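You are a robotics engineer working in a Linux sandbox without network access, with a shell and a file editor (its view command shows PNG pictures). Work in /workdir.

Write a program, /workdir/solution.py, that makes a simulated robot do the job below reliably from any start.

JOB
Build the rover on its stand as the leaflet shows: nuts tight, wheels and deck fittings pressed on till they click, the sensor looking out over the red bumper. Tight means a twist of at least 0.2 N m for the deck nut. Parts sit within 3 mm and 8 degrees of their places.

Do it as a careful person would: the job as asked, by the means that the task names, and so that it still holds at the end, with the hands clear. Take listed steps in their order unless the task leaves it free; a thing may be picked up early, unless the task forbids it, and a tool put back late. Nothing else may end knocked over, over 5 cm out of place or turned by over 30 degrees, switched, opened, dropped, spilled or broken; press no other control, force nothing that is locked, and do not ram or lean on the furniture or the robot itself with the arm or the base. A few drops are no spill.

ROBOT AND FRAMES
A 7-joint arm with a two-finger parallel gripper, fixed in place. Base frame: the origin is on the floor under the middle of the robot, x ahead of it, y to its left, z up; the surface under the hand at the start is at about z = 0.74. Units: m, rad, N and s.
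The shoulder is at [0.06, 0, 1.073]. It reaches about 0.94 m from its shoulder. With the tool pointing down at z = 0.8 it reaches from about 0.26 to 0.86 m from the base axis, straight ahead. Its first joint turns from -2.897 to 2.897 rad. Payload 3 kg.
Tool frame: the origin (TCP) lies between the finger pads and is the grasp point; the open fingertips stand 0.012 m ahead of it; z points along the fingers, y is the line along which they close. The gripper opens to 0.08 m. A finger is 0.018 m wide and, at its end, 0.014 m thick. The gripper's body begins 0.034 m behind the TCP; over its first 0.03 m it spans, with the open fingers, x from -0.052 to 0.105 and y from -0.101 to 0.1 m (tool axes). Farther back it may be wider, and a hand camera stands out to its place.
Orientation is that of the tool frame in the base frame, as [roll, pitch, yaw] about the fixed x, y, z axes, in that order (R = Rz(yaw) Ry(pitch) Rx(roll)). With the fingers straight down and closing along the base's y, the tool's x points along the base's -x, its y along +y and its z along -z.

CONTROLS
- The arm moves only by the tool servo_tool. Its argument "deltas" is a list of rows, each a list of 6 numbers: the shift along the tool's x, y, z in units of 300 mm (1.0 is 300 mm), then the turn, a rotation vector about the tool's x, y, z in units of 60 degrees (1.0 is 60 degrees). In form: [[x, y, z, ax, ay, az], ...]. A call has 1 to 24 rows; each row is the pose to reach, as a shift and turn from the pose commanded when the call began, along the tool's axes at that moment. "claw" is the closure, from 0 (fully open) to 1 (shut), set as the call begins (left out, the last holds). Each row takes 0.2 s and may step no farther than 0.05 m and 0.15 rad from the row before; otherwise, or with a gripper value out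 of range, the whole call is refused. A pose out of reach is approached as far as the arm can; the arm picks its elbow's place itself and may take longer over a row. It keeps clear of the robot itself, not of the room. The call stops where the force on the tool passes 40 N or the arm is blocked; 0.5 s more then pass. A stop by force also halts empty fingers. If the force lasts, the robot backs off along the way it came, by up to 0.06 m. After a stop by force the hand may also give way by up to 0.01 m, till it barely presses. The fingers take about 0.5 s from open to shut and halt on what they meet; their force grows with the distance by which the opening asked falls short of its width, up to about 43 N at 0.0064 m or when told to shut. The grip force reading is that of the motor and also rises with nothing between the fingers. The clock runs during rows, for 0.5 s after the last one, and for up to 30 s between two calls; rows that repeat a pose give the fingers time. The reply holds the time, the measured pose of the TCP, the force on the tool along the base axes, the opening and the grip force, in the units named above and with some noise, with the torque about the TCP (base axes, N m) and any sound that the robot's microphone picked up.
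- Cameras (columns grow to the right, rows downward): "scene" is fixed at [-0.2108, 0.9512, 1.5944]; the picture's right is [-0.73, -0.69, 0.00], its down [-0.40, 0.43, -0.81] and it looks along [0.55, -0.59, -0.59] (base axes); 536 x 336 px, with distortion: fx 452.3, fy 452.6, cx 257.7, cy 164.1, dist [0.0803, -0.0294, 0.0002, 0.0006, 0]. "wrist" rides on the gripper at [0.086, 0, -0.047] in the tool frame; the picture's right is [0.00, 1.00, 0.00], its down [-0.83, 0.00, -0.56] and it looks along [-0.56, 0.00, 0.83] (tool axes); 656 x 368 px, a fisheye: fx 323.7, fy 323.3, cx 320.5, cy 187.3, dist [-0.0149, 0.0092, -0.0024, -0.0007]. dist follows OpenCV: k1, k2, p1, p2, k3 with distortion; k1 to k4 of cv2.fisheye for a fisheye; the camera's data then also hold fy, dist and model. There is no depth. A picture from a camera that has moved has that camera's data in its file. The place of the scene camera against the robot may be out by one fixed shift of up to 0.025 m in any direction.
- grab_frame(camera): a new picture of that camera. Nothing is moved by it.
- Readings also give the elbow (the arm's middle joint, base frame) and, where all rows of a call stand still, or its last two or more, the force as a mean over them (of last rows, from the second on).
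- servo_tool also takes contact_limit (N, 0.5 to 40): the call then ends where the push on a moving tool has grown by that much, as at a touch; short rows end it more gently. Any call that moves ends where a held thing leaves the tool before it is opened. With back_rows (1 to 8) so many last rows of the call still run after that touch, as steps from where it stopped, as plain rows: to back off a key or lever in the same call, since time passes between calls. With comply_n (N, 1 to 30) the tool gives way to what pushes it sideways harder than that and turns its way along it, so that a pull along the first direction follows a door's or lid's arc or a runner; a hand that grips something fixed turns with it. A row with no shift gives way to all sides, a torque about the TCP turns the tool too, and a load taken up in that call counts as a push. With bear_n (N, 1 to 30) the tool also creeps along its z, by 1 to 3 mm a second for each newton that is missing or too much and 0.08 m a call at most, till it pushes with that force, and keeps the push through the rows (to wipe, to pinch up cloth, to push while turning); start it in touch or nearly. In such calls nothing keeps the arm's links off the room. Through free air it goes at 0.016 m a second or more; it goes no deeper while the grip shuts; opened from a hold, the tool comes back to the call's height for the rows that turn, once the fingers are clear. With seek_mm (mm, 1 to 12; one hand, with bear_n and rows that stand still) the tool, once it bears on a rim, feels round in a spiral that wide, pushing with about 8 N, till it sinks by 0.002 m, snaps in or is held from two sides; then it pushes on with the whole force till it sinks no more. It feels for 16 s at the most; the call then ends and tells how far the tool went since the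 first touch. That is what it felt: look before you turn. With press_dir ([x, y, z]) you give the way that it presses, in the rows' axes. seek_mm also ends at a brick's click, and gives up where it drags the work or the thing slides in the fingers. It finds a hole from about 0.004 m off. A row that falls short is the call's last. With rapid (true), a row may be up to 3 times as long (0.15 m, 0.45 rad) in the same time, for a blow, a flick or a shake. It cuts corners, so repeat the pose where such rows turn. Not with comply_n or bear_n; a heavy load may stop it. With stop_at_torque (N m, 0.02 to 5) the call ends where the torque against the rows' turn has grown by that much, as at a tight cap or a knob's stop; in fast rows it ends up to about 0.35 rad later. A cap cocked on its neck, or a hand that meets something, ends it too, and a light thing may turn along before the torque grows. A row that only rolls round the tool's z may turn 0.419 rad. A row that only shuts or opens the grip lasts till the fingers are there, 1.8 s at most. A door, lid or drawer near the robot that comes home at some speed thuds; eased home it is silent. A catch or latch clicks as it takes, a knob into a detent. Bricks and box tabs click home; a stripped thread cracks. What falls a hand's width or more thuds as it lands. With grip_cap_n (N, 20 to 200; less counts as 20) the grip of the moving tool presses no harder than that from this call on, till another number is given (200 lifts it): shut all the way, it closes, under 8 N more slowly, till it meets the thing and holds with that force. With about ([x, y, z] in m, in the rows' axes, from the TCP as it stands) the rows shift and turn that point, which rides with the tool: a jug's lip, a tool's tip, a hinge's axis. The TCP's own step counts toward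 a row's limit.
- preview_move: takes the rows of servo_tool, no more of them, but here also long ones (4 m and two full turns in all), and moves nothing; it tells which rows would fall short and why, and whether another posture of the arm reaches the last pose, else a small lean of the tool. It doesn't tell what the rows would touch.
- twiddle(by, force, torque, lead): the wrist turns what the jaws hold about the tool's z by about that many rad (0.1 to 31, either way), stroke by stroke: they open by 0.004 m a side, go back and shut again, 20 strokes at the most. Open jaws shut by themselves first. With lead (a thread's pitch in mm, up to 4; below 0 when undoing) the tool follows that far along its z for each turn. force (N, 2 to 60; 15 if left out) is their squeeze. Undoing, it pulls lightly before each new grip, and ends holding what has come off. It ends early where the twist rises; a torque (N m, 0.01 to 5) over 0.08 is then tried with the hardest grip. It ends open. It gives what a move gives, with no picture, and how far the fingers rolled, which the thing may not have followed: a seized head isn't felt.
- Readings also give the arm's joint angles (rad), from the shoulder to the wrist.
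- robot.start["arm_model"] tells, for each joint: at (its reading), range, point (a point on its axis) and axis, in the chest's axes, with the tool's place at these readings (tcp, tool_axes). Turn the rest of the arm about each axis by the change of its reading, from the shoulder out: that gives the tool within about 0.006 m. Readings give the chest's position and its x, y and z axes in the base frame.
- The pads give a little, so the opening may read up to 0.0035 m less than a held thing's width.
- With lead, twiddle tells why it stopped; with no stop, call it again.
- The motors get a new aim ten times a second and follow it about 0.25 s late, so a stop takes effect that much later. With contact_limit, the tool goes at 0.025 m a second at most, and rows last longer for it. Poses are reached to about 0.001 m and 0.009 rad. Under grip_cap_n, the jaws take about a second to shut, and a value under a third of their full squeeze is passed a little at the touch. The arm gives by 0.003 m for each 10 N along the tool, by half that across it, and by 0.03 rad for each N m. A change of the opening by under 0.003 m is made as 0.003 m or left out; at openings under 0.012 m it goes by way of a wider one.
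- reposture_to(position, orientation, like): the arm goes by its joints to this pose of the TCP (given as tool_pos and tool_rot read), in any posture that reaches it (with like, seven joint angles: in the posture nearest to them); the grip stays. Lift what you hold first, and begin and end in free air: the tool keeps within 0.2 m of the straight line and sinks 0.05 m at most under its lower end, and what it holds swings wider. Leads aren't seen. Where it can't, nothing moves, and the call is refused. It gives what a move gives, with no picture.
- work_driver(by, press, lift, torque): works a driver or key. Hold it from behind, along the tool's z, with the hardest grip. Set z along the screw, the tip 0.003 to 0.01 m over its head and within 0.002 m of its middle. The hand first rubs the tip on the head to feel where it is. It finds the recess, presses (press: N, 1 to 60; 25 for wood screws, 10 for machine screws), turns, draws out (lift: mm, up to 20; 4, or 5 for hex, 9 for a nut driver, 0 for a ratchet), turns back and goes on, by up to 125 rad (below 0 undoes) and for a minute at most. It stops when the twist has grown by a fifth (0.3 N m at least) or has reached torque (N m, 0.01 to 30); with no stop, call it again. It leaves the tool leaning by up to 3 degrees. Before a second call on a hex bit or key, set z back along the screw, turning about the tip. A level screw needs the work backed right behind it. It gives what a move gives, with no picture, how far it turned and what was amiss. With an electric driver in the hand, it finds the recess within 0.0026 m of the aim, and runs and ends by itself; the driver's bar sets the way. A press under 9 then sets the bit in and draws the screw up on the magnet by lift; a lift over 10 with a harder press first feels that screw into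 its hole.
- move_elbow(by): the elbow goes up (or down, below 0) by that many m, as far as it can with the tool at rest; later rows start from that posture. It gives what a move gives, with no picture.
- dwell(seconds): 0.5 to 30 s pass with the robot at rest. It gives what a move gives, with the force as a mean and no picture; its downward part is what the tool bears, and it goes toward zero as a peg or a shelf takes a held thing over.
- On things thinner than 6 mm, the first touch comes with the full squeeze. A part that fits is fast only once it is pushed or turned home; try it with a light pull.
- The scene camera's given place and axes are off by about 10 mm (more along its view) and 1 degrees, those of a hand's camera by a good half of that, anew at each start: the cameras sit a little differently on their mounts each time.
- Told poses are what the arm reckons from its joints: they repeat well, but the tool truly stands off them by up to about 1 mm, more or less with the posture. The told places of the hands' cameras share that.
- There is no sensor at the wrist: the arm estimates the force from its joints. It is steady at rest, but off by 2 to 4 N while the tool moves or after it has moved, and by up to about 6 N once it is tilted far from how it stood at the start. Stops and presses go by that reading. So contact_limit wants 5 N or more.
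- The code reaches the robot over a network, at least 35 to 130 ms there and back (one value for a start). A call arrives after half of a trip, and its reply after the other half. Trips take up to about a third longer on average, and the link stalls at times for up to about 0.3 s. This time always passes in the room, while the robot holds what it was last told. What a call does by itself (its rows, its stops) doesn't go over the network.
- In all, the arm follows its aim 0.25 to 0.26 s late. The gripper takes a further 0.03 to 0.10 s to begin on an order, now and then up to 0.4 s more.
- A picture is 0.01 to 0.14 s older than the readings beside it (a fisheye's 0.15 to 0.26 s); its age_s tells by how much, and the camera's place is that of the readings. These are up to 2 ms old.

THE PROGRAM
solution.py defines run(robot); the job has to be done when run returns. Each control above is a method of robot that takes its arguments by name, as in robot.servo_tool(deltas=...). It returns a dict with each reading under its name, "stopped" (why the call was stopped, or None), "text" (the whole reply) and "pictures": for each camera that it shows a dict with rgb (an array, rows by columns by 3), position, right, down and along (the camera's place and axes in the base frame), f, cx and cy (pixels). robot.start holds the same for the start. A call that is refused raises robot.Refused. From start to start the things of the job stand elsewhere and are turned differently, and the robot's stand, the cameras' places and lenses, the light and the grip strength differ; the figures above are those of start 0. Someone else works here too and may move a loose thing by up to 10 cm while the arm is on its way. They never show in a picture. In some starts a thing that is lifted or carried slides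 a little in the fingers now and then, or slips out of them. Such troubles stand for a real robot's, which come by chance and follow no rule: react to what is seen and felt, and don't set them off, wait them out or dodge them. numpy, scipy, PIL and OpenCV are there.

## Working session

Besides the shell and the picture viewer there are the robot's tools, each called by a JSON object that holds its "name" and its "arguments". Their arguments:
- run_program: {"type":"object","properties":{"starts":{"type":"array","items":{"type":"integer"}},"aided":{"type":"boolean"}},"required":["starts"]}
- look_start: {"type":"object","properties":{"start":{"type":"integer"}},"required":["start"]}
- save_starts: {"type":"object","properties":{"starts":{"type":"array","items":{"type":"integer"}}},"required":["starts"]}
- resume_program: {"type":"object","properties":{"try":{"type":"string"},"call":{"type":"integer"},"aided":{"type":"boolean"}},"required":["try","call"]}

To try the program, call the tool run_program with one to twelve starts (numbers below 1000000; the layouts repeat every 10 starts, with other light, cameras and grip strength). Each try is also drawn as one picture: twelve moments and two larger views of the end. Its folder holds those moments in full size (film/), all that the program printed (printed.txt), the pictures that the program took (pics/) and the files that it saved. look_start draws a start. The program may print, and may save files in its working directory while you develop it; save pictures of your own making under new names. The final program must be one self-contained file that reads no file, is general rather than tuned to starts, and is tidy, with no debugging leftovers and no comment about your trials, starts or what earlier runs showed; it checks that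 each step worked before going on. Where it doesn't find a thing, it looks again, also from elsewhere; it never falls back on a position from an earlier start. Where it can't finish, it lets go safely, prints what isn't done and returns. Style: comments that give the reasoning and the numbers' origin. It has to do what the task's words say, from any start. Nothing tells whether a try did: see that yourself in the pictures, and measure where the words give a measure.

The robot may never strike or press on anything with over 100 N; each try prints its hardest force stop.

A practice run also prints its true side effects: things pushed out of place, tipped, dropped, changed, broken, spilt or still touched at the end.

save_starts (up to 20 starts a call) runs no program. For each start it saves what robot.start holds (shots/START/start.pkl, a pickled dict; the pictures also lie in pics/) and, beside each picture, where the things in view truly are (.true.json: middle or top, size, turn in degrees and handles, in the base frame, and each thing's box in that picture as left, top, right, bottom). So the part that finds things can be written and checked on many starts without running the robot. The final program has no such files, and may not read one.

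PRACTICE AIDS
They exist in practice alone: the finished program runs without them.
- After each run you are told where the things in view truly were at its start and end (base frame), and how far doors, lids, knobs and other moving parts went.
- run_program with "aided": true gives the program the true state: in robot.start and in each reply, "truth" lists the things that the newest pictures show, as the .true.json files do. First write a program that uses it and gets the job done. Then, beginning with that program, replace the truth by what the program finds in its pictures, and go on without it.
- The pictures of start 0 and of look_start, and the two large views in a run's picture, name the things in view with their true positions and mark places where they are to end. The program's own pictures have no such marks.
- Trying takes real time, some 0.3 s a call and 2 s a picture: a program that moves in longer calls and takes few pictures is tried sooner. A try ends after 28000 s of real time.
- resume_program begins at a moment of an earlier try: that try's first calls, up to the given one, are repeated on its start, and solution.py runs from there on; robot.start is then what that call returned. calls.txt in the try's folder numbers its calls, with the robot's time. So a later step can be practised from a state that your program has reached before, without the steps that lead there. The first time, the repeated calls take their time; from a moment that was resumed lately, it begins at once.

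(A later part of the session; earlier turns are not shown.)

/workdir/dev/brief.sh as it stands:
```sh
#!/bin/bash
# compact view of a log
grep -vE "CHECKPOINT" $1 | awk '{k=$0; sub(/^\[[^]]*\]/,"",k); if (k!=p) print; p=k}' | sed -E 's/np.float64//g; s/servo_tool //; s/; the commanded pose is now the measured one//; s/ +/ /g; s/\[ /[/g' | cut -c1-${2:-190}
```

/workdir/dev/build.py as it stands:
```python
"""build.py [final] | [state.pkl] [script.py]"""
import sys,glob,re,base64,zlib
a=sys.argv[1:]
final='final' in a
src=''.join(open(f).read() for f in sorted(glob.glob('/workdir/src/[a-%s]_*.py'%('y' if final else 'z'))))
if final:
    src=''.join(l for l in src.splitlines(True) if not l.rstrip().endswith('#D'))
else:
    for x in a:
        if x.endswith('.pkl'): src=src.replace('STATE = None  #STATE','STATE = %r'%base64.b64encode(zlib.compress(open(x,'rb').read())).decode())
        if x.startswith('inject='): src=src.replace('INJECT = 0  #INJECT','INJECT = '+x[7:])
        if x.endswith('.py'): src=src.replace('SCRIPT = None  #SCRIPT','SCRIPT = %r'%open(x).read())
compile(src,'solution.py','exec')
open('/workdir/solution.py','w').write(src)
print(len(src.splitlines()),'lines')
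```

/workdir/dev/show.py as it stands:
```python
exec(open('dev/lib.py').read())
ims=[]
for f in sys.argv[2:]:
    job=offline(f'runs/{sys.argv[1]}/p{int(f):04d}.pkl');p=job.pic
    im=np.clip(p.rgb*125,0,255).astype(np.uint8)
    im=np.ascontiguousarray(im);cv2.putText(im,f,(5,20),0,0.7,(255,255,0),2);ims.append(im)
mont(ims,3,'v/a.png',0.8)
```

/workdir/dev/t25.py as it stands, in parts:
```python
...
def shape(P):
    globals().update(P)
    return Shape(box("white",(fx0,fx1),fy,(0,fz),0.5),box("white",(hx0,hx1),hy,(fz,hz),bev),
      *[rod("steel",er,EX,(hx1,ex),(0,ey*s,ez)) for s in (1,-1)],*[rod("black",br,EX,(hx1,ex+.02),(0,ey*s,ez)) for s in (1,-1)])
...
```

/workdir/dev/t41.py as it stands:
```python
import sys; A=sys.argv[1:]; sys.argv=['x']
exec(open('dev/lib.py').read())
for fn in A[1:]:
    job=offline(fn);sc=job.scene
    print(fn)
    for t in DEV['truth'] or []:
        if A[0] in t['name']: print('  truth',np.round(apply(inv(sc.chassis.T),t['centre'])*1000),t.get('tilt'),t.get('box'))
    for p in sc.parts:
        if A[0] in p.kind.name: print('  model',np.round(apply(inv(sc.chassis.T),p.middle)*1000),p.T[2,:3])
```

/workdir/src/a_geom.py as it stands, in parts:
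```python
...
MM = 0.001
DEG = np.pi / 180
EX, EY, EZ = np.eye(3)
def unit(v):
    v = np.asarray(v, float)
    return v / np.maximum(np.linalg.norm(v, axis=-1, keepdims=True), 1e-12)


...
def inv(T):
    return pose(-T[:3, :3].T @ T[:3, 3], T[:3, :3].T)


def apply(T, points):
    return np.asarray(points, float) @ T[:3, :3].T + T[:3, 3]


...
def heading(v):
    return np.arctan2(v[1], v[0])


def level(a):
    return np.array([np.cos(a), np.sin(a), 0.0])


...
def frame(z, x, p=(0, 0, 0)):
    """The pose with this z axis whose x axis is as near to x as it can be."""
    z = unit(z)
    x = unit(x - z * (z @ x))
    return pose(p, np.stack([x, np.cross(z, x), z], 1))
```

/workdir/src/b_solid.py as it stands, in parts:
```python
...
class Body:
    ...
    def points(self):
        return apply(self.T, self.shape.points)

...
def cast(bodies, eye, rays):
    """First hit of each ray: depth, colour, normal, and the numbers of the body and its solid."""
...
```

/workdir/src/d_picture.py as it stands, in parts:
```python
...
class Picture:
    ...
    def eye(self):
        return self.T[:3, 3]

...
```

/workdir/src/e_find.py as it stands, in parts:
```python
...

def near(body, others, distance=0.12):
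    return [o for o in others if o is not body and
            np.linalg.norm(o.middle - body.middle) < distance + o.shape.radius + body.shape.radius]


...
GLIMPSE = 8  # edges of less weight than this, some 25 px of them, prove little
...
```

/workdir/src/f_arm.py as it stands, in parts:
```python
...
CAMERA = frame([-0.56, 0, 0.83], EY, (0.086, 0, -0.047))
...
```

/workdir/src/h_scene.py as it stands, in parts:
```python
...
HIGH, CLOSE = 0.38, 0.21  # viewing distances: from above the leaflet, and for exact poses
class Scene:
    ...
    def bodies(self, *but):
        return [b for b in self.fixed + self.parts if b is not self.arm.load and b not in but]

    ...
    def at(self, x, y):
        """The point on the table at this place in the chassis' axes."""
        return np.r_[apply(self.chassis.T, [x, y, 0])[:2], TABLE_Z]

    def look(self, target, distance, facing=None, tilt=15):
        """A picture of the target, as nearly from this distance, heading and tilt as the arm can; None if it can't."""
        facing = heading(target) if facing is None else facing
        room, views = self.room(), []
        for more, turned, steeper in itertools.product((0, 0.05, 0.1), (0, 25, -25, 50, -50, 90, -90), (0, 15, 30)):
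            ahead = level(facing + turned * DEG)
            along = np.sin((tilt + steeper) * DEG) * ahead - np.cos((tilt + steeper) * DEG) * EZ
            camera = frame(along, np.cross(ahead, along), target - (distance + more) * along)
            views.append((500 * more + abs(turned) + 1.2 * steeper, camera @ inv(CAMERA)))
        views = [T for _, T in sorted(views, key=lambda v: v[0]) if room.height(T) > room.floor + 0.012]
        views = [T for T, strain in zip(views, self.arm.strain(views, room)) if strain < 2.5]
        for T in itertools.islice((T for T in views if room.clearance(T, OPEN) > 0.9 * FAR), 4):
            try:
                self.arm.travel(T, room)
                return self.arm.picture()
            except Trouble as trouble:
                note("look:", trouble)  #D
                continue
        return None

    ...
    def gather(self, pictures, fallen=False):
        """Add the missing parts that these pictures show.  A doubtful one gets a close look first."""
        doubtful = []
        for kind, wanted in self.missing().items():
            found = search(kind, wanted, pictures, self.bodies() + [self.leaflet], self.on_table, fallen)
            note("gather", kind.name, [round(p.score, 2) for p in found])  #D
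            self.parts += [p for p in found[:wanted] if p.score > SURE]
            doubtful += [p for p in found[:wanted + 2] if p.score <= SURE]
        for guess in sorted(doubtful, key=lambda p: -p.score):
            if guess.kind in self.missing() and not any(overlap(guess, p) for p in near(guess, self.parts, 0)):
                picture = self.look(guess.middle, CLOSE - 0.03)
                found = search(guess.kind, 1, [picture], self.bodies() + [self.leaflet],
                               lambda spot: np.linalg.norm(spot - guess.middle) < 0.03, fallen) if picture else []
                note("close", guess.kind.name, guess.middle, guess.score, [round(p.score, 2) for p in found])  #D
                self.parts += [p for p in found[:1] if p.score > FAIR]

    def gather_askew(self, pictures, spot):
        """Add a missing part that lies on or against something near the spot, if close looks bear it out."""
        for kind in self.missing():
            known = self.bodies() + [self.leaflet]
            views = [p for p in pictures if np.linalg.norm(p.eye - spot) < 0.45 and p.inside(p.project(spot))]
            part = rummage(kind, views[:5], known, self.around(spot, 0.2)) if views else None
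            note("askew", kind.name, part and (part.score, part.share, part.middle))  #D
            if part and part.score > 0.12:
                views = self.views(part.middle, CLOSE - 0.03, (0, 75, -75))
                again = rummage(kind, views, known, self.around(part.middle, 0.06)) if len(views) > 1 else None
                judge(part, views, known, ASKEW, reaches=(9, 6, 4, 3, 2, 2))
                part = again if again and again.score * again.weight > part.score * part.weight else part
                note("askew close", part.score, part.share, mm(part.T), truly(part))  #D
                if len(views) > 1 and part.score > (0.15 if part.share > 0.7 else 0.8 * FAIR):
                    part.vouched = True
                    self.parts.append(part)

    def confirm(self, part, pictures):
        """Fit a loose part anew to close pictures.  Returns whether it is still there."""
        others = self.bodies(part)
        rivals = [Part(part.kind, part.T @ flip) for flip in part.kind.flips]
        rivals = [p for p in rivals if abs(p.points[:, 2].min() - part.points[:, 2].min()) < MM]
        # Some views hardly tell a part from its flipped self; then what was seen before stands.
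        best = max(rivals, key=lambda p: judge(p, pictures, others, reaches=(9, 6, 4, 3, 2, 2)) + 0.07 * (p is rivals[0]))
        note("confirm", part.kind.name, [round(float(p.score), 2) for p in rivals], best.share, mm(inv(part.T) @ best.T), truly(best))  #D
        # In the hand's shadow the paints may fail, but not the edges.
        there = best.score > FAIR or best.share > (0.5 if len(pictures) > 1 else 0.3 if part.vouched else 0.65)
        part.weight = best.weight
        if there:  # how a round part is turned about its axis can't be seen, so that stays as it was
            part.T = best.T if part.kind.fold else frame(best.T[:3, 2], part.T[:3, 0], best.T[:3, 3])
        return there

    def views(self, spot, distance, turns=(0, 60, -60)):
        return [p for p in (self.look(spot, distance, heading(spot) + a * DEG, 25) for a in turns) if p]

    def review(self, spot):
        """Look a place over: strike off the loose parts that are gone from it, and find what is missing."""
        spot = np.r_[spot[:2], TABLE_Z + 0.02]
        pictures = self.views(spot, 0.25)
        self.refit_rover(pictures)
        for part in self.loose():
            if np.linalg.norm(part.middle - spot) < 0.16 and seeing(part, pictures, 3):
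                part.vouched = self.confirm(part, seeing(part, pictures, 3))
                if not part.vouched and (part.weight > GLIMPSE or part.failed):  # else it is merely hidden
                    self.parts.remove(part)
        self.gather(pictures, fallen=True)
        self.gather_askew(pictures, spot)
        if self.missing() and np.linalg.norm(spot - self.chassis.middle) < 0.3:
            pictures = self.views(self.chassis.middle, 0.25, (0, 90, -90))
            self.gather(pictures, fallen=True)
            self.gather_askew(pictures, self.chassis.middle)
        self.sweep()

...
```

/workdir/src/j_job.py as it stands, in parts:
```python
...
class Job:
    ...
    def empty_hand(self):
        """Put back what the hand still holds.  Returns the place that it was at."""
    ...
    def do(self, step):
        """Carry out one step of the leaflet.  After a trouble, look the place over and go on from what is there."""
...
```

View /workdir/v/a.png

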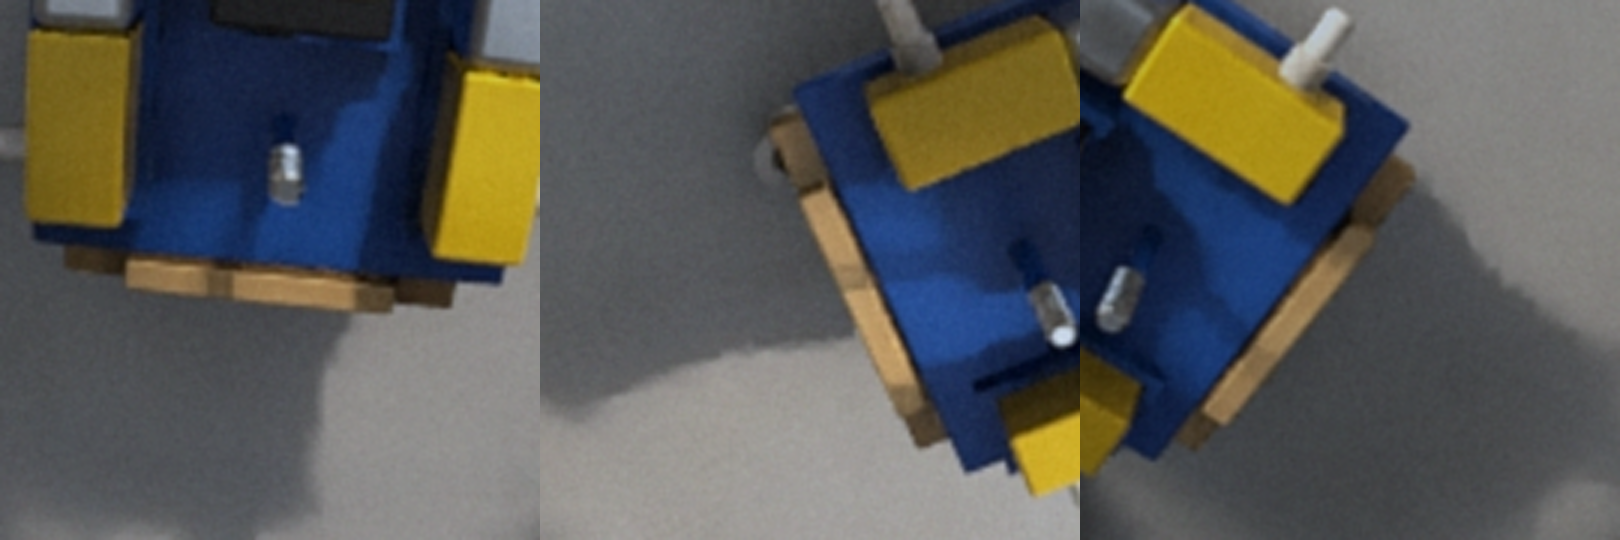

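```bash
cd /workdir; python3 - <<'E'
def sub(p,a,b,n=1):
    s=open(p).read(); assert s.count(a)==n,(p,a,s.count(a)); open(p,'w').write(s.replace(a,b))
sub('src/h_scene.py','''    def look(self, target, distance, facing=None, tilt=15):
        """A picture of the target, as nearly from this distance, heading and tilt as the arm can; None if it can't."""
        facing = heading(target) if facing is None else facing
        room, views = self.room(), []
        for more, turned, steeper in itertools.product((0, 0.05, 0.1), (0, 25, -25, 50, -50, 90, -90), (0, 15, 30)):
            ahead = level(facing + turned * DEG)
            along = np.sin((tilt + steeper) * DEG) * ahead - np.cos((tilt + steeper) * DEG) * EZ
            camera = frame(along, np.cross(ahead, along), target - (distance + more) * along)
            views.append((500 * more + abs(turned) + 1.2 * steeper, camera @ inv(CAMERA)))
''','''    def look(self, target, distance, facing=None, tilt=15, part=None):
        """A picture of the target, as nearly from this distance, heading and tilt as the arm can; None if it can't.

        If the target is a part, views in which other things hide it count as worse."""
        facing = heading(target) if facing is None else facing
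        room, views = self.room(), []
        turns = 0, 25, -25, 50, -50, 90, -90, 130, -130
        for more, turned, steeper in itertools.product((0, 0.05, 0.1), turns, (0, 15, 30)):
            ahead = level(facing + turned * DEG)
            along = np.sin((tilt + steeper) * DEG) * ahead - np.cos((tilt + steeper) * DEG) * EZ
            camera = frame(along, np.cross(ahead, along), target - (distance + more) * along)
            hiding = 250 * hidden(part, camera[:3, 3], self.bodies(part)) if part else 0
            views.append((500 * more + abs(turned) + 1.2 * steeper + hiding, camera @ inv(CAMERA)))
''')
sub('src/e_find.py','''def near(body, others, distance=0.12):''','''def hidden(body, eye, others):
    """The share of the body that other things hide from the eye."""
    sight = apply(body.T, body.shape.points[::len(body.shape.points) // 30]) - eye
    return np.mean(cast(near(body, others), eye, unit(sight))[0] < np.linalg.norm(sight, axis=1) - 3 * MM)


def near(body, others, distance=0.12):''')
sub('src/h_scene.py','picture = self.look(guess.middle, CLOSE - 0.03)','picture = self.look(guess.middle, CLOSE - 0.03, part=guess)')
sub('src/h_scene.py','views = self.views(part.middle, CLOSE - 0.03, (0, 75, -75))','views = self.views(part.middle, CLOSE - 0.03, (0, 75, -75), part)')
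sub('src/h_scene.py','''    def views(self, spot, distance, turns=(0, 60, -60)):
        return [p for p in (self.look(spot, distance, heading(spot) + a * DEG, 25) for a in turns) if p]
''','''    def views(self, spot, distance, turns=(0, 60, -60), part=None):
        return [p for p in (self.look(spot, distance, heading(spot) + a * DEG, 25, part) for a in turns) if p]

    def views_under_rover(self):
        """Slanting pictures from all four sides, which also show what has rolled under it."""
        edges = [self.at(x, y) for x, y in ((0.08, 0), (0, 0.05), (-0.08, 0), (0, -0.05))]
        return [p for p in (self.look(e + 0.03 * EZ, 0.22, heading(self.at(0, 0) - e), 40) for e in edges) if p]
''')
sub('src/h_scene.py','''            pictures = self.views(self.chassis.middle, 0.25, (0, 90, -90))
''','''            pictures = self.views_under_rover()
''')
sub('src/h_scene.py','''        part.weight = best.weight
''','''        part.weight = best.weight
        if part.vouched and len(pictures) == 1 and part.weight < GLIMPSE:  # it is hidden from here, but was just seen
            return True
''')
E
ls runs/017_start123/s02[5-9]*; grep -E "^ *(259|26[0-4]) " runs/017_start123/calls.txt; grep -E "^\[(259|26[0-5]) " runs/017_start123/log.txt | cut -c1-150
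```

```text
runs/017_start123/s0251.pkl
runs/017_start123/s0260.pkl
runs/017_start123/s0293.pkl
259 608.6 s servo_tool
260 609.6 s dwell
261 610.4 s servo_tool
262 611.6 s servo_tool
263 613.0 s servo_tool
264 617.9 s servo_tool
[259 t609 c183] ## DROP spacer at [-104.   -3.   45.]
[259 t609 c183] TROUBLE the part slipped out
[260 t610 c183] == CHECKPOINT 260 spacer
```

```bash
cd /workdir; cat > dev/s.py <<'E'
spot = job.empty_hand(); scene.review(spot); job.do(job.steps[2])
E
python3 dev/build.py runs/017_start123/s0260.pkl dev/s.py
```

```text
2323 lines
```

{"name": "resume_program", "arguments": {"try": "017_start123", "call": 260, "aided": true}}

```text
start 123: the program ran to its end; ended at 1201 s after 176 calls; force stops 0; side effects: none; picture: runs/018_start123/film.png
truly, at the start (base frame, m): power pack middle [0.401, 0.656, 0.749], turned 73.0 degrees; drive motor middle [0.305, 0.609, 0.751], turned 45.0 degrees; drive motor middle [0.218, 0.603, 0.751], turned -149.0 degrees; drive motor middle [0.33, 0.545, 0.751], turned 42.0 degrees; drive motor middle [0.276, 0.699, 0.751], turned -154.0 degrees; rover deck middle [0.473, 0.332, 0.75], turned -139.0 degrees; spacer middle [0.467, 0.744, 0.751], turned 75.0 degrees; rover wheel middle [0.119, 0.714, 0.773], turned 69.0 degrees; rover wheel middle [0.657, 0.264, 0.773], turned 52.0 degrees; rover wheel middle [0.154, 0.808, 0.773], turned 69.0 degrees; rover wheel middle [0.718, 0.343, 0.773], turned 52.0 degrees; deck nut middle [0.67, 0.476, 0.747], turned -112.0 degrees; beacon light middle [0.214, 0.529, 0.748], turned -124.0 degrees; deck nut middle [0.261, 0.482, 0.747], turned -157.0 degrees; beacon light middle [0.55, 0.219, 0.748], turned 172.0 degrees; control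 unit middle [0.683, 0.174, 0.751], turned 50.0 degrees
truly, at the end (base frame, m): power pack middle [0.406, 0.52, 0.803], turned 135.0 degrees; drive motor middle [0.467, 0.513, 0.805], turned -135.0 degrees; drive motor middle [0.412, 0.458, 0.805], turned 46.0 degrees; drive motor middle [0.399, 0.581, 0.805], turned -135.0 degrees; drive motor middle [0.344, 0.526, 0.805], turned 45.0 degrees; rover deck middle [0.473, 0.332, 0.75], turned -139.0 degrees; spacer middle [0.369, 0.482, 0.805], turned 6.0 degrees; rover wheel middle [0.119, 0.714, 0.773], turned 69.0 degrees; rover wheel middle [0.657, 0.264, 0.773], turned 52.0 degrees; rover wheel middle [0.154, 0.808, 0.773], turned 69.0 degrees; rover wheel middle [0.718, 0.343, 0.773], turned 52.0 degrees; deck nut middle [0.67, 0.476, 0.747], turned -112.0 degrees; beacon light middle [0.214, 0.529, 0.748], turned -124.0 degrees; deck nut middle [0.261, 0.482, 0.747], turned -157.0 degrees; beacon light middle [0.55, 0.219, 0.748], turned 172.0 degrees; control unit middle [0.683, 0.174, 0.751], turned 50.0 degrees
Traceback (most recent call last):
  File "solution.py", line 2297, in run
    exec(SCRIPT, {**globals(), "job": job, "arm": job.arm, "scene": job.scene})
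    ~~~~^^^^^^^^^^^^^^^^^^^^^^^^^^^^^^^^^^^^^^^^^^^^^^^^^^^^^^^^^^^^^^^^^^^^^^^
  File "<string>", line 1, in <module>
  File "solution.py", line 2126, in do
    self.advance(step[0].kind)
    ~~~~~~~~~~~~^^^^^^^^^^^^^^
  File "solution.py", line 2089, in advance
    raise Stuck(f"a {kind.name} is nowhere to be seen")
<run_path>.Stuck: a spacer is nowhere to be seen
```

```bash
cd /workdir; bash dev/brief.sh runs/018_start123/log.txt 170 | grep -vE "short|deltas=|in hand|rover 0|twiddle|put |seated" | sed -E 's/truth (rover |drive )?//' | cut -c1-150 | head -40;  ls runs/018_start123 | grep -E "^p02" | tr '\n' ' '
```

```text
[269 t626 c3] confirm sensor [0.7] 0.9328 [-0.03 0.09 -0.04] [0.48 -0.01 -0.04] motor off [76.8 -43.2 -53.7] yaw -135.0 tilt 90
[269 t626 c3] confirm spacer [0.63] 0.877 [-0.12 0.07 0.01] [0. 0. -1.04] spacer off [0.2 -0.1 0.6] yaw 75.0 tilt 0
[269 t626 c21] gather spacer [(0.33), (0.2), (0.19), (0.15), (0.15), (0.12)]
[271 t649 c21] close spacer [0.2283 0.7879 0.7478] 0.3328 [(0.13)]
[273 t653 c22] close spacer [0.256 0.3519 0.7478] 0.2046 []
[275 t657 c23] close spacer [0.0185 0.5555 0.7478] 0.1934 [(0.25), (0.21)]
[275 t657 c30] askew spacer ((0.11245878748674351), (0.16486789644598784), array([0.5779, 0.6493, 0.7496]))
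[284 t686 c59] gather spacer [(0.18), (0.17), (0.15), (0.14), (0.12), (0.12), (0.11), (0.11), (0.1)]
[286 t718 c60] close spacer [0.2496 0.2814 0.7478] 0.1832 []
[288 t720 c60] close spacer [0.2335 0.2742 0.7479] 0.1691 []
[290 t725 c61] close spacer [0.2257 0.7791 0.7478] 0.1533 [(0.12)]
[290 t725 c66] askew spacer ((0.20281859151436615), (0.3168110584095946), array([0.2502, 0.5141, 0.7513]))
[296 t743 c72] askew close 0.0768 0.1386 [248.11 512.34 754.22] [-67.11 -53.66 20.33] deck nut off [-12.8 30.4 7.3] yaw -157.0 tilt 0
[316 t782 c118] gather spacer [(0.24), (0.2), (0.16), (0.13), (0.12), (0.11)]
[318 t815 c118] close spacer [0.4742 0.1556 0.7478] 0.2355 []
[320 t820 c119] close spacer [0.5782 0.6422 0.7478] 0.1992 [(0.16)]
[323 t828 c120] close spacer [-0.3065 0.6678 0.7479] 0.1625 []
[323 t828 c124] askew spacer ((0.0), (0.040408590689579284), array([0.1113, 0.6722, 0.7452]))
[323 t828 c129] askew spacer ((0.03233617385685952), (0.09078181884316158), array([0.1779, 0.8391, 0.7509]))
[323 t828 c133] askew spacer ((0.0), (0.05291256236978487), array([0.6284, 0.2241, 0.7506]))
[323 t828 c136] askew spacer ((0.0), (0.045988831741182644), array([0.7505, 0.3696, 0.7461]))
[343 t876 c186] gather spacer [(0.2), (0.19), (0.16), (0.13), (0.11), (0.1)]
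[345 t908 c186] close spacer [0.7398 0.2363 0.7479] 0.2001 []
[347 t914 c187] close spacer [0.2458 0.5189 0.7478] 0.1855 [(0.15)]
[349 t918 c188] close spacer [0.4766 0.1582 0.7478] 0.1637 []
[349 t918 c190] askew spacer ((0.0), (0.13830170475221187), array([0.0982, 0.6732, 0.75 ]))
[349 t918 c195] askew spacer None
[349 t918 c199] askew spacer ((0.08004234778696662), (0.11586995188789508), array([0.4865, 0.1611, 0.7461]))
[349 t918 c202] askew spacer ((0.0), (0.07025559059432478), array([0.6243, 0.232 , 0.7466]))
[349 t918 c207] MOVE spacer [0.4672 0.7439 0.7516] cost 2.7192 to [0.2133 0.624 0.7515] [0. 0. 1.]
[351 t944 c208] confirm spacer [0.55] 0.8104 [0.2 0.34 0.04] [0.01 0.01 0.43] spacer off [0.4 0.2 0.6] yaw 75.0 tilt 0
[353 t949 c208] gripped spacer 0.0142 0.0148 [0.26 -0.55 -0.59] [0.06 -0.2 0.16] [0.2 0. -0.5] lean 25.0068
[361 t962 c211] FIT spacer [0.2134 0.624 0.7515] cost 0.75
[363 t967 c211] confirm spacer [0.65] 0.8585 [-0.45 0.38 0.01] [0. 0. 11.03] spacer off [-0.1 0.4 0.5] yaw 80.0 tilt 0
[365 t972 c211] gripped spacer 0.0139 0.0148 [0.75 -0.46 0.13] [-0.09 0. -0.01] [0.3 0.3 -1.3] lean 0.0039
[394 t1021 c253] gather spacer [(0.23), (0.17), (0.13)]
[396 t1054 c254] close spacer [0.4797 0.1506 0.7478] 0.2328 []
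[399 t1063 c254] close spacer [-0.3059 0.6645 0.7478] 0.1746 []
[402 t1071 c255] close spacer [0.5835 0.6459 0.7478] 0.131 [(0.14)]
[402 t1071 c260] askew spacer ((0.0), (0.031110111361201388), array([0.1059, 0.6731, 0.7459]))
p0265.pkl p0267.pkl p0269.pkl p0271.pkl p0273.pkl p0275.pkl p0277.pkl p0279.pkl p0281.pkl p0284.pkl p0286.pkl p0288.pkl p0290.pkl p0292.pkl p0294.pkl p0296.pkl p0298.pkl 
```

```bash
cd /workdir; export OMP_NUM_THREADS=1; python3 dev/show.py 018_start123 277 279 281 284 267 269; python3 dev/t41.py spacer runs/018_start123/p02{77,79,81,84}.pkl
```

```text
runs/018_start123/p0277.pkl
  truth [-203. -113.  -43.] 0 None
  model [-203. -113.  -43.] [-0.  0.  1.]
runs/018_start123/p0279.pkl
  truth [-203. -113.  -43.] 0 None
  truth [-96.  31. -43.] 0 None
  model [-203. -113.  -43.] [-0.  0.  1.]
runs/018_start123/p0281.pkl
  truth [-203. -113.  -43.] 0 None
  truth [-96.  31. -43.] 0 None
  model [-203. -113.  -43.] [-0.  0.  1.]
runs/018_start123/p0284.pkl
  truth [-203. -113.  -43.] 0 None
  model [-203. -113.  -43.] [-0.  0.  1.]
```

View /workdir/v/a.png

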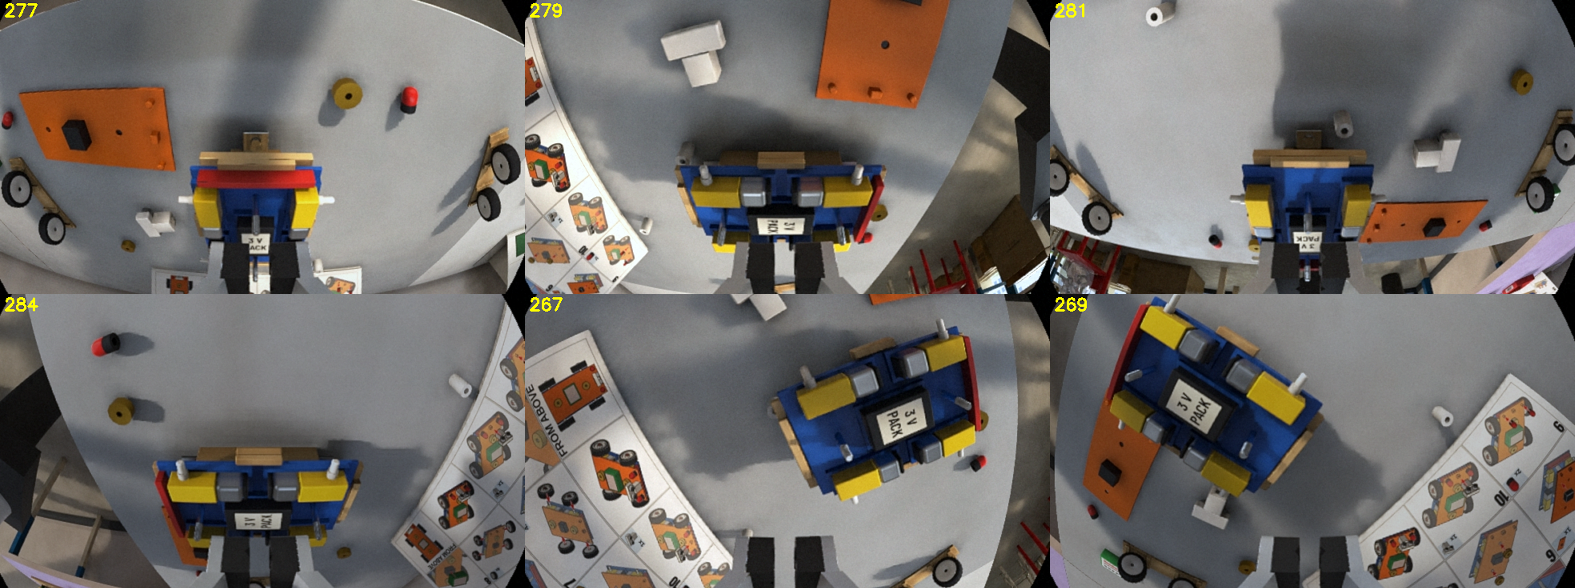

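```bash
cd /workdir; ls; wc -l src/*; cat dev/build.py
```

```text
dev
pics
runs
shots
solution.py
src
src_bak1
src_bak2
src_bak3
src_bak4
start0
v
    95 src/a_geom.py
   208 src/b_solid.py
   133 src/c_shapes.py
   204 src/d_picture.py
   320 src/e_find.py
   314 src/f_arm.py
   277 src/g_plan.py
   221 src/h_scene.py
   220 src/i_job.py
   167 src/j_job.py
   164 src/z_dev.py
  2323 total
"""build.py [final] | [state.pkl] [script.py]"""
import sys,glob,re,base64,zlib
a=sys.argv[1:]
final='final' in a
src=''.join(open(f).read() for f in sorted(glob.glob('/workdir/src/[a-%s]_*.py'%('y' if final else 'z'))))
if final:
    src=''.join(l for l in src.splitlines(True) if not l.rstrip().endswith('#D'))
else:
    for x in a:
        if x.endswith('.pkl'): src=src.replace('STATE = None  #STATE','STATE = %r'%base64.b64encode(zlib.compress(open(x,'rb').read())).decode())
        if x.startswith('inject='): src=src.replace('INJECT = 0  #INJECT','INJECT = '+x[7:])
        if x.endswith('.py'): src=src.replace('SCRIPT = None  #SCRIPT','SCRIPT = %r'%open(x).read())
compile(src,'solution.py','exec')
open('/workdir/solution.py','w').write(src)
print(len(src.splitlines()),'lines')
```

```bash
cd /workdir; cat src/e_find.py
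```

```text
# ---------------------------------------------------------------------------
# Finding things: colour blobs say where to try, a drawn template says how the
# thing lies, and its edges then give the exact pose.
# ---------------------------------------------------------------------------
UNKNOWN = COLOUR["hand"]


def match_table():
    """MATCH[expected, seen]: +1 where a pixel bears a paint out, -1 where it belies it."""
    M = 2 * np.eye(len(PAINT)) - 1
    c = COLOUR
    M[c["brass"], c["yellow"]] = 1
    M[[c["brass"], c["yellow"]], c["wood"]] = 0  # yellow blurred into grey
    M[c["white"], c["wood"]] = 0  # white lit by the cradle
    M[c["label"], [c["white"], c["table"], c["black"], c["wood"]]] = 1, 0, 0, 0  # it has print on it
    M[c["steel"], [c["table"], c["white"], c["black"]]] = 0, 0.6, -0.4
    M[c["hole"], [c["table"], c["black"], c["wood"], c["yellow"], c["white"], c["orange"]]] = 0.5, 1, 0.5, 0, 0, 0
    M[:, UNKNOWN] = M[UNKNOWN] = M[c["table"]] = 0
    return M


MATCH = match_table()
# The same for what lies behind a part.  The table may be in shade or in the sun.
BACK = MATCH.copy()
BACK[COLOUR["table"], :UNKNOWN] = -1
BACK[COLOUR["table"], [COLOUR["table"], COLOUR["white"], COLOUR["black"]]] = 0.3, 0, 0
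BACK[COLOUR["white"], COLOUR["table"]] = BACK[COLOUR["steel"], COLOUR["table"]] = 0.3


def paints(picture):
    """The paint of each pixel.  The limits lie midway between the paints' hues and saturations."""
    hue, sat, value = cv2.split(cv2.cvtColor(cv2.GaussianBlur(picture.rgb, (3, 3), 0.6), cv2.COLOR_RGB2HSV))
    hue = (hue + 60) % 360 - 60
    label = np.where(sat < 0.33, COLOUR["table"], UNKNOWN).astype(np.uint8)
    label[(value < 0.45) & (sat < 0.5)] = COLOUR["black"]
    for name, low, high, least in (("wood", 20, 48, 0.33), ("blue", 205, 240, 0.5), ("red", -25, 11, 0.5),
                                   ("orange", 11, 30, 0.66), ("yellow", 31, 64, 0.62), ("green", 95, 155, 0.33)):
        label[(hue > low) & (hue < high) & (sat > least) & (value > (0.45 if name == "wood" else 0.18))] = COLOUR[name]
    # White is grey that is brighter than any 45 mm square of grey it could be part of.
    grey = label == COLOUR["table"]
    span = (picture.eye[2] - TABLE_Z) / max(-picture.T[2, 2], 0.6)
    square = np.ones((int(picture.focal[0] * 0.045 / span) | 1,) * 2, np.uint8)
    inner = cv2.erode(grey.astype(np.uint8), np.ones((5, 5), np.uint8)) > 0
    floor = cv2.erode(np.where(inner, cv2.blur(value, (5, 5)), 9).astype(np.float32), square)
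    ground = cv2.dilate(np.where(floor < 9, floor, 0).astype(np.float32), square)
    label[grey & (value > 1.2 * ground)] = COLOUR["white"]
    columns, rows = np.meshgrid(*map(np.arange, picture.size))
    label[~picture.inside(np.dstack([columns, rows]), 1)] = UNKNOWN
    return cover(picture, label, picture.hand)


def cover(picture, label, bodies):
    """Blot these bodies out of a picture of labels."""
    for body in bodies:
        for solid in body.shape.solids:
            points = apply(body.T @ solid.T, solid.points)
            points = points[unit(points - picture.eye) @ picture.T[:3, 2] > 0.3]
            if len(points) > 2:
                hull = cv2.convexHull(np.round(picture.project(points)).astype(np.int32))
                cv2.fillConvexPoly(label, hull, UNKNOWN)
                cv2.polylines(label, [hull], True, UNKNOWN, 3)
    return label


def blobs(picture, label, colour, z):
    """Middle (at height z) and area of each patch of one paint."""
    mask = cv2.morphologyEx((label == colour).astype(np.uint8), cv2.MORPH_OPEN, np.ones((2, 2), np.uint8))
    _, _, stats, centres = cv2.connectedComponentsWithStats(mask)
    keep = np.flatnonzero(stats[1:, 4] > 12) + 1
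    if not len(keep):
        return []
    points = picture.on_plane(centres[keep], z)
    areas = stats[keep, 4] * ((points - picture.eye) ** 2).sum(1) / picture.focal.prod()
    return list(zip(points, areas))


def template(picture, body, count, others=()):
    """A grid of pixels over the body, the paint that each should show, and the grid's pitch."""
    reach = picture.focal[0] * body.shape.radius / np.linalg.norm(body.middle - picture.eye) * 1.1
    steps = np.linspace(-reach, reach, count)
    pixels = picture.project(body.middle) + np.stack(np.meshgrid(steps, steps), -1).reshape(-1, 2)
    _, colour, normal, owner = cast([body, *others], picture.eye, picture.rays(pixels))
    colour[(colour == COLOUR["white"]) & (normal[:, 2] < 0.7)] = COLOUR["steel"]  # in shade it is as grey as the table
    hit = owner[:, 0] == 0
    return pixels[hit], colour[hit], steps[1] - steps[0]


def look_up(label, pixels):
    u = np.clip(np.round(pixels).astype(int), 0, np.array(label.shape[::-1]) - 1)
    return label[u[..., 1], u[..., 0]]


def slide(picture, label, body, count, stride):
    """Slide the body's template over the labels: the best share of it borne out, and the pose there."""
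    pixels, colour, pitch = template(picture, body, count)
    steps = np.arange(-6, 7) * pitch * stride
    shifts = np.stack(np.meshgrid(steps, steps), -1).reshape(-1, 2)
    score = MATCH[colour, look_up(label, pixels + shifts[:, None])].sum(1) - 1e-3 * np.abs(shifts).sum(1)
    best = score.argmax()
    middle = picture.on_plane(picture.project(body.middle) + shifts[best], body.middle[2])[0]
    return score[best] / max(len(colour), 1), moved(body.T, middle - body.middle)


def spun(T, about, angle):
    """T turned about the upright through a point."""
    return pose(about) @ rot_z(angle) @ pose(-about) @ T


def guesses(picture, label, kind, rests, spot):
    """The poses near the spot under which the kind best covers the labels."""
    rough = []
    for rest in rests:
        alike = kind.fold if abs(rest[2, 2]) > 0.9 else 1
        turns = 24 // alike if alike else 1
        trials = [slide(picture, label, Part(kind, shift(*spot[:2]) @ rot_z(i * 15 * DEG) @ rest), 20, 1.2)
                  for i in range(turns)]
        rough += [t for i, t in enumerate(trials) if t[0] >= max(trials[i - 1][0], trials[(i + 1) % turns][0])]
    rough.sort(key=lambda t: -t[0])
    fine = [max((slide(picture, label, Part(kind, spun(T, apply(T, kind.shape.middle), a * DEG)), 32, 0.4)
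                 for a in (0, -5, 5, -10, 10)), key=lambda t: t[0])
            for share, T in rough[:4] if share > max(0.1, 0.65 * rough[0][0])]
    return [T for share, T in fine if share > max(0.15, 0.7 * max(f[0] for f in fine))]


def likeness(body, pictures, others):
    """How well the paints agree, from -1 to 1.  Small patches, like a wheel's cap, weigh more than their share."""
    total, count = np.zeros(len(PAINT)), np.zeros(len(PAINT))
    for picture in pictures:
        pixels, colour, _ = template(picture, body, 40, others)
        seen = look_up(picture.labels, pixels)
        told = (seen != UNKNOWN) & (~np.isin(colour, (COLOUR["steel"], COLOUR["label"])) | (MATCH[colour, seen] != 0))
        np.add.at(total, colour[told], MATCH[colour, seen][told])
        np.add.at(count, colour[told], 1)
    return (total / np.sqrt(count + 9)).sum() / max((count / np.sqrt(count + 9)).sum(), 1e-6)


def seeing(body, pictures, most):
    """The nearest of the pictures that have the body in their frame."""
    fit_in = [p for p in pictures if p.inside(p.project(body.middle), 8)]
    return sorted(fit_in, key=lambda p: np.linalg.norm(p.eye - body.middle))[:most]


def hidden(body, eye, others):
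    """The share of the body that other things hide from the eye."""
    sight = apply(body.T, body.shape.points[::len(body.shape.points) // 30]) - eye
    return np.mean(cast(near(body, others), eye, unit(sight))[0] < np.linalg.norm(sight, axis=1) - 3 * MM)


def near(body, others, distance=0.12):
    return [o for o in others if o is not body and
            np.linalg.norm(o.middle - body.middle) < distance + o.shape.radius + body.shape.radius]


# A part on the table may shift and turn on it; the table's height is known to about half a millimetre.
ON_TABLE = np.array([10 * MM, 10 * MM, 0.3 * MM, 0.2 * DEG, 0.2 * DEG, 20 * DEG])


SURE = 0.45  # a score that only the real thing gets, even from afar
FAIR = 0.33  # look-alikes stay under 0.3
GLIMPSE = 8  # edges of less weight than this, some 25 px of them, prove little


def judge(part, pictures, others, slack=ON_TABLE, axes=None, reaches=(6, 4, 3, 2, 2)):
    """Fit the part and score it from 0 to 1 by its edges and its paints."""
    others = near(part, others)
    share, part.weight = fit(part, pictures, others, slack, axes, reaches)
    part.share = share * min(part.weight / GLIMPSE, 1)
    part.score = part.share * max(likeness(part, pictures, others), 0)
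    return part.score


def overlap(a, b):
    inner = apply(a.T, 0.5 * (a.shape.points[::5] + a.shape.middle))
    return b.distance(inner).min() < 0


def search(kind, wanted, pictures, known, where, fallen=False):
    """What looks like this kind at places that `where` admits, the best first."""
    rests = kind.laid + kind.fallen * fallen
    height = apply(rests[0], kind.shape.middle)[2]
    size = kind.shape.radius ** 2
    seeds = []
    for picture in pictures:
        label = cover(picture, picture.labels.copy(), known)
        seeds += [(np.linalg.norm(spot - picture.eye) * (1 + abs(np.log(area / size / 1.3))), spot, picture, label)
                  for spot, area in blobs(picture, label, kind.key, height)
                  if 0.08 * size < area < 8 * size and where(spot)]
    best = []
    for _, spot, picture, label in sorted(seeds, key=lambda s: s[0]):
        if any(p.score > SURE and np.linalg.norm(p.middle - spot) < 0.9 * kind.shape.radius for p in best):
            continue
        for T in guesses(picture, label, kind, rests, spot):
            part = Part(kind, T)
            judge(part, seeing(part, pictures, 3), known)
            rivals = [p for p in best if overlap(part, p)]
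            if part.score > max([0.1] + [p.score for p in rivals]) and \
                    not any(overlap(part, o) for o in near(part, known, 0)):
                best = [p for p in best if p not in rivals] + [part]
        if sum(p.score > SURE for p in best) >= wanted:
            break
    return sorted(best, key=lambda p: -p.score)


@functools.cache
def surface(kind):
    """About 200 points all over a kind, from its middle, with their normals and paints."""
    random, middle, rows = np.random.default_rng(0), 2 * EZ, []
    body = Body(kind.shape, pose(middle - kind.shape.middle))
    for along in unit(random.normal(size=(60, 3))):
        eye = middle - along
        rays = unit(along + random.uniform(-1, 1, (40, 2)) @ frame(along, EX)[:3, :2].T * kind.shape.radius)
        depth, colour, normal, owner = cast([body], eye, rays)
        rows.append(np.c_[eye + rays * depth[:, None] - middle, normal, colour][owner[:, 0] == 0])
    rows = random.permutation(np.vstack(rows))[:200]
    colour = rows[:, 6].astype(int)
    return rows[:, :3], rows[:, 3:6], np.where(colour == COLOUR["white"], COLOUR["steel"], colour)


class Backdrop:
    """What a picture would show, at every third pixel, if there were only the known bodies."""

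    def __init__(self, picture, known):
        self.picture = picture
        self.pixels = np.dstack(np.meshgrid(*(np.arange(0, n, 3) for n in picture.size)))
        self.rays = picture.rays(self.pixels).reshape(*self.pixels.shape[:2], 3)
        depth, colour, _, _ = cast(known, picture.eye, self.rays.reshape(-1, 3))
        self.depth, self.colour = depth.reshape(self.rays.shape[:2]), colour.reshape(self.rays.shape[:2])

    def unexplained(self, kind):
        """Where a paint of this kind shows that is not expected: the points on the backdrop, and the rays to them."""
        seen = look_up(self.picture.labels, self.pixels)
        own = (seen == kind.key) | (seen == COLOUR["table"]) & (kind.key == COLOUR["white"])
        odd = cv2.erode((own & (BACK[self.colour, seen] <= 0)).astype(np.uint8), np.ones((2, 2), np.uint8)) > 0
        return np.c_[self.picture.eye + self.rays[odd] * self.depth[odd, None], self.rays[odd]]

    def gain(self, points, normals, colour):
        """How much better the picture is explained by each of these sets of surface points."""
        view = self.picture.eye - points
        span, pixels = np.linalg.norm(view, axis=-1), self.picture.project(points)
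        seen = look_up(self.picture.labels, pixels)
        shown = np.maximum((normals * view).sum(-1) / span, 0) * (span < look_up(self.depth, pixels / 3) + 3 * MM)
        return (shown * (MATCH[colour, seen] - BACK[look_up(self.colour, pixels / 3), seen])).sum(-1)


# A part that leans on something may be any way round.
ASKEW = np.r_[[4 * MM] * 3, [8 * DEG] * 3]


def rummage(kind, pictures, known, where):
    """Look, where `where` admits, for a part that has fallen on something: neither its height nor its lie is known.

    Random poses in front of the unexplained patches are improved step by step; the best is returned, or None."""
    backdrops, random = [Backdrop(p, known) for p in pictures], np.random.default_rng(0)
    patches = np.vstack([b.unexplained(kind) for b in backdrops])
    (points, normals, colour), size = surface(kind), kind.shape.radius
    patches = patches[where(patches[:, :3] - patches[:, 3:] * size)]
    if len(patches) < 4:
        return None

    def gain(R, p):
        at, facing = points @ R.transpose(0, 2, 1) + p[:, None], normals @ R.transpose(0, 2, 1)
        sunk = np.maximum(TABLE_Z - at[..., 2].min(1) - 2 * MM, 0)
        return sum(b.gain(at, facing, colour) for b in backdrops) - 5 * sunk / MM - 1000 * ~where(p)

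    def jolts(n, angle):
        return Rotation.from_rotvec(random.normal(0, angle, (n, 3))).as_matrix()

    n = 2400
    lies = np.array([rot_z(a * DEG) @ rest for rest in kind.rests for a in range(0, 360, 10)])[:, :3, :3]
    picks = random.choice(patches, n)
    R = jolts(n, 0.3) @ random.choice(lies, n)
    p = picks[:, :3] - picks[:, 3:] * random.uniform(0, size + 0.01, (n, 1)) + random.normal(0, 0.3 * size, (n, 3))
    value = gain(R, p)
    for stage, keep in enumerate((100, 60, 60, 40, 40, 24, 24, 16, 16, 12)):
        best, brood, scale = np.argsort(-value)[:keep], 900 // keep, 0.8 ** stage
        R, p = np.repeat(R[best], brood, 0), np.repeat(p[best], brood, 0)
        child = np.arange(len(p)) % brood > 0  # the first of each brood is the parent itself
        R[child] = jolts(child.sum(), 0.25 * scale) @ R[child]
        p[child] += random.normal(0, (0.1 * size + 2 * MM) * scale, (child.sum(), 3))
        value = gain(R, p).reshape(keep, brood)
        best = np.arange(keep) * brood + value.argmax(1)
        R, p, value = R[best], p[best], value.max(1)
    parts = [Part(kind, pose(p[i], R[i]) @ pose(-kind.shape.middle) @ flip)
             for i in np.argsort(-value)[:5] if value[i] > 0 for flip in kind.flips]
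    for part in parts:
        judge(part, pictures, known, ASKEW, reaches=(9, 6, 4, 3, 2, 2))
    parts = [part for part in parts if rests_on(part, known)]
    # A pose that hides a piece of the part may score as well as the true one, but it accounts for fewer edges.
    least = 0.85 * max([part.score for part in parts], default=0)
    return max((part for part in parts if part.score >= least), key=lambda p: p.score * p.weight, default=None)


def rests_on(part, known):
    """Whether the part touches the table or a body, and is not sunk in one."""
    points = part.points
    distance = np.min([points[:, 2] - TABLE_Z] + [b.distance(points) for b in near(part, known, 0.01)], 0)
    return distance.min() < 4 * MM and np.mean(distance < -2 * MM) < 0.2


def find_leaflet(pictures, chassis):
    """The leaflet leans back at 60 degrees behind the rover; its white foot is a long straight edge on the table."""
    back, across = np.meshgrid(np.arange(0.1, 0.5, 0.004), np.arange(-0.6, 0.6, 0.005), indexing="ij")
    grid = np.stack([-back, across, 0 * back], -1)
    best = -np.inf, None
    for yaw in np.arange(-26, 27, 2) * DEG:
        F = pose(np.r_[chassis.T[:2, 3], TABLE_Z]) @ rot_z(heading(chassis.T[:, 0]) + yaw)
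        step, count = np.zeros((2, len(back) - 3, back.shape[1]))
        for picture in pictures:
            pixels = picture.project(apply(F, grid))
            white, seen = sample(picture.rgb, pixels).min(2), look_up(picture.labels, pixels) != UNKNOWN
            both = seen[3:] & seen[:-3]
            step += both * (np.clip(white[3:] - np.maximum(white[:-3], 0.85), 0, 0.35) - 0.1)
            count += both
        score = cv2.blur(step / np.maximum(count, 1), (int(LEAFLET_WIDTH / 0.005), 1), borderType=cv2.BORDER_CONSTANT)
        i, j = np.unravel_index(score.argmax(), score.shape)
        if score[i, j] > best[0]:
            best = score[i, j], F @ pose(grid[i + 1, j]) @ rot_y(60 * DEG)
    return Body(LEAFLET, best[1]) if best[0] > 0.06 else None
```

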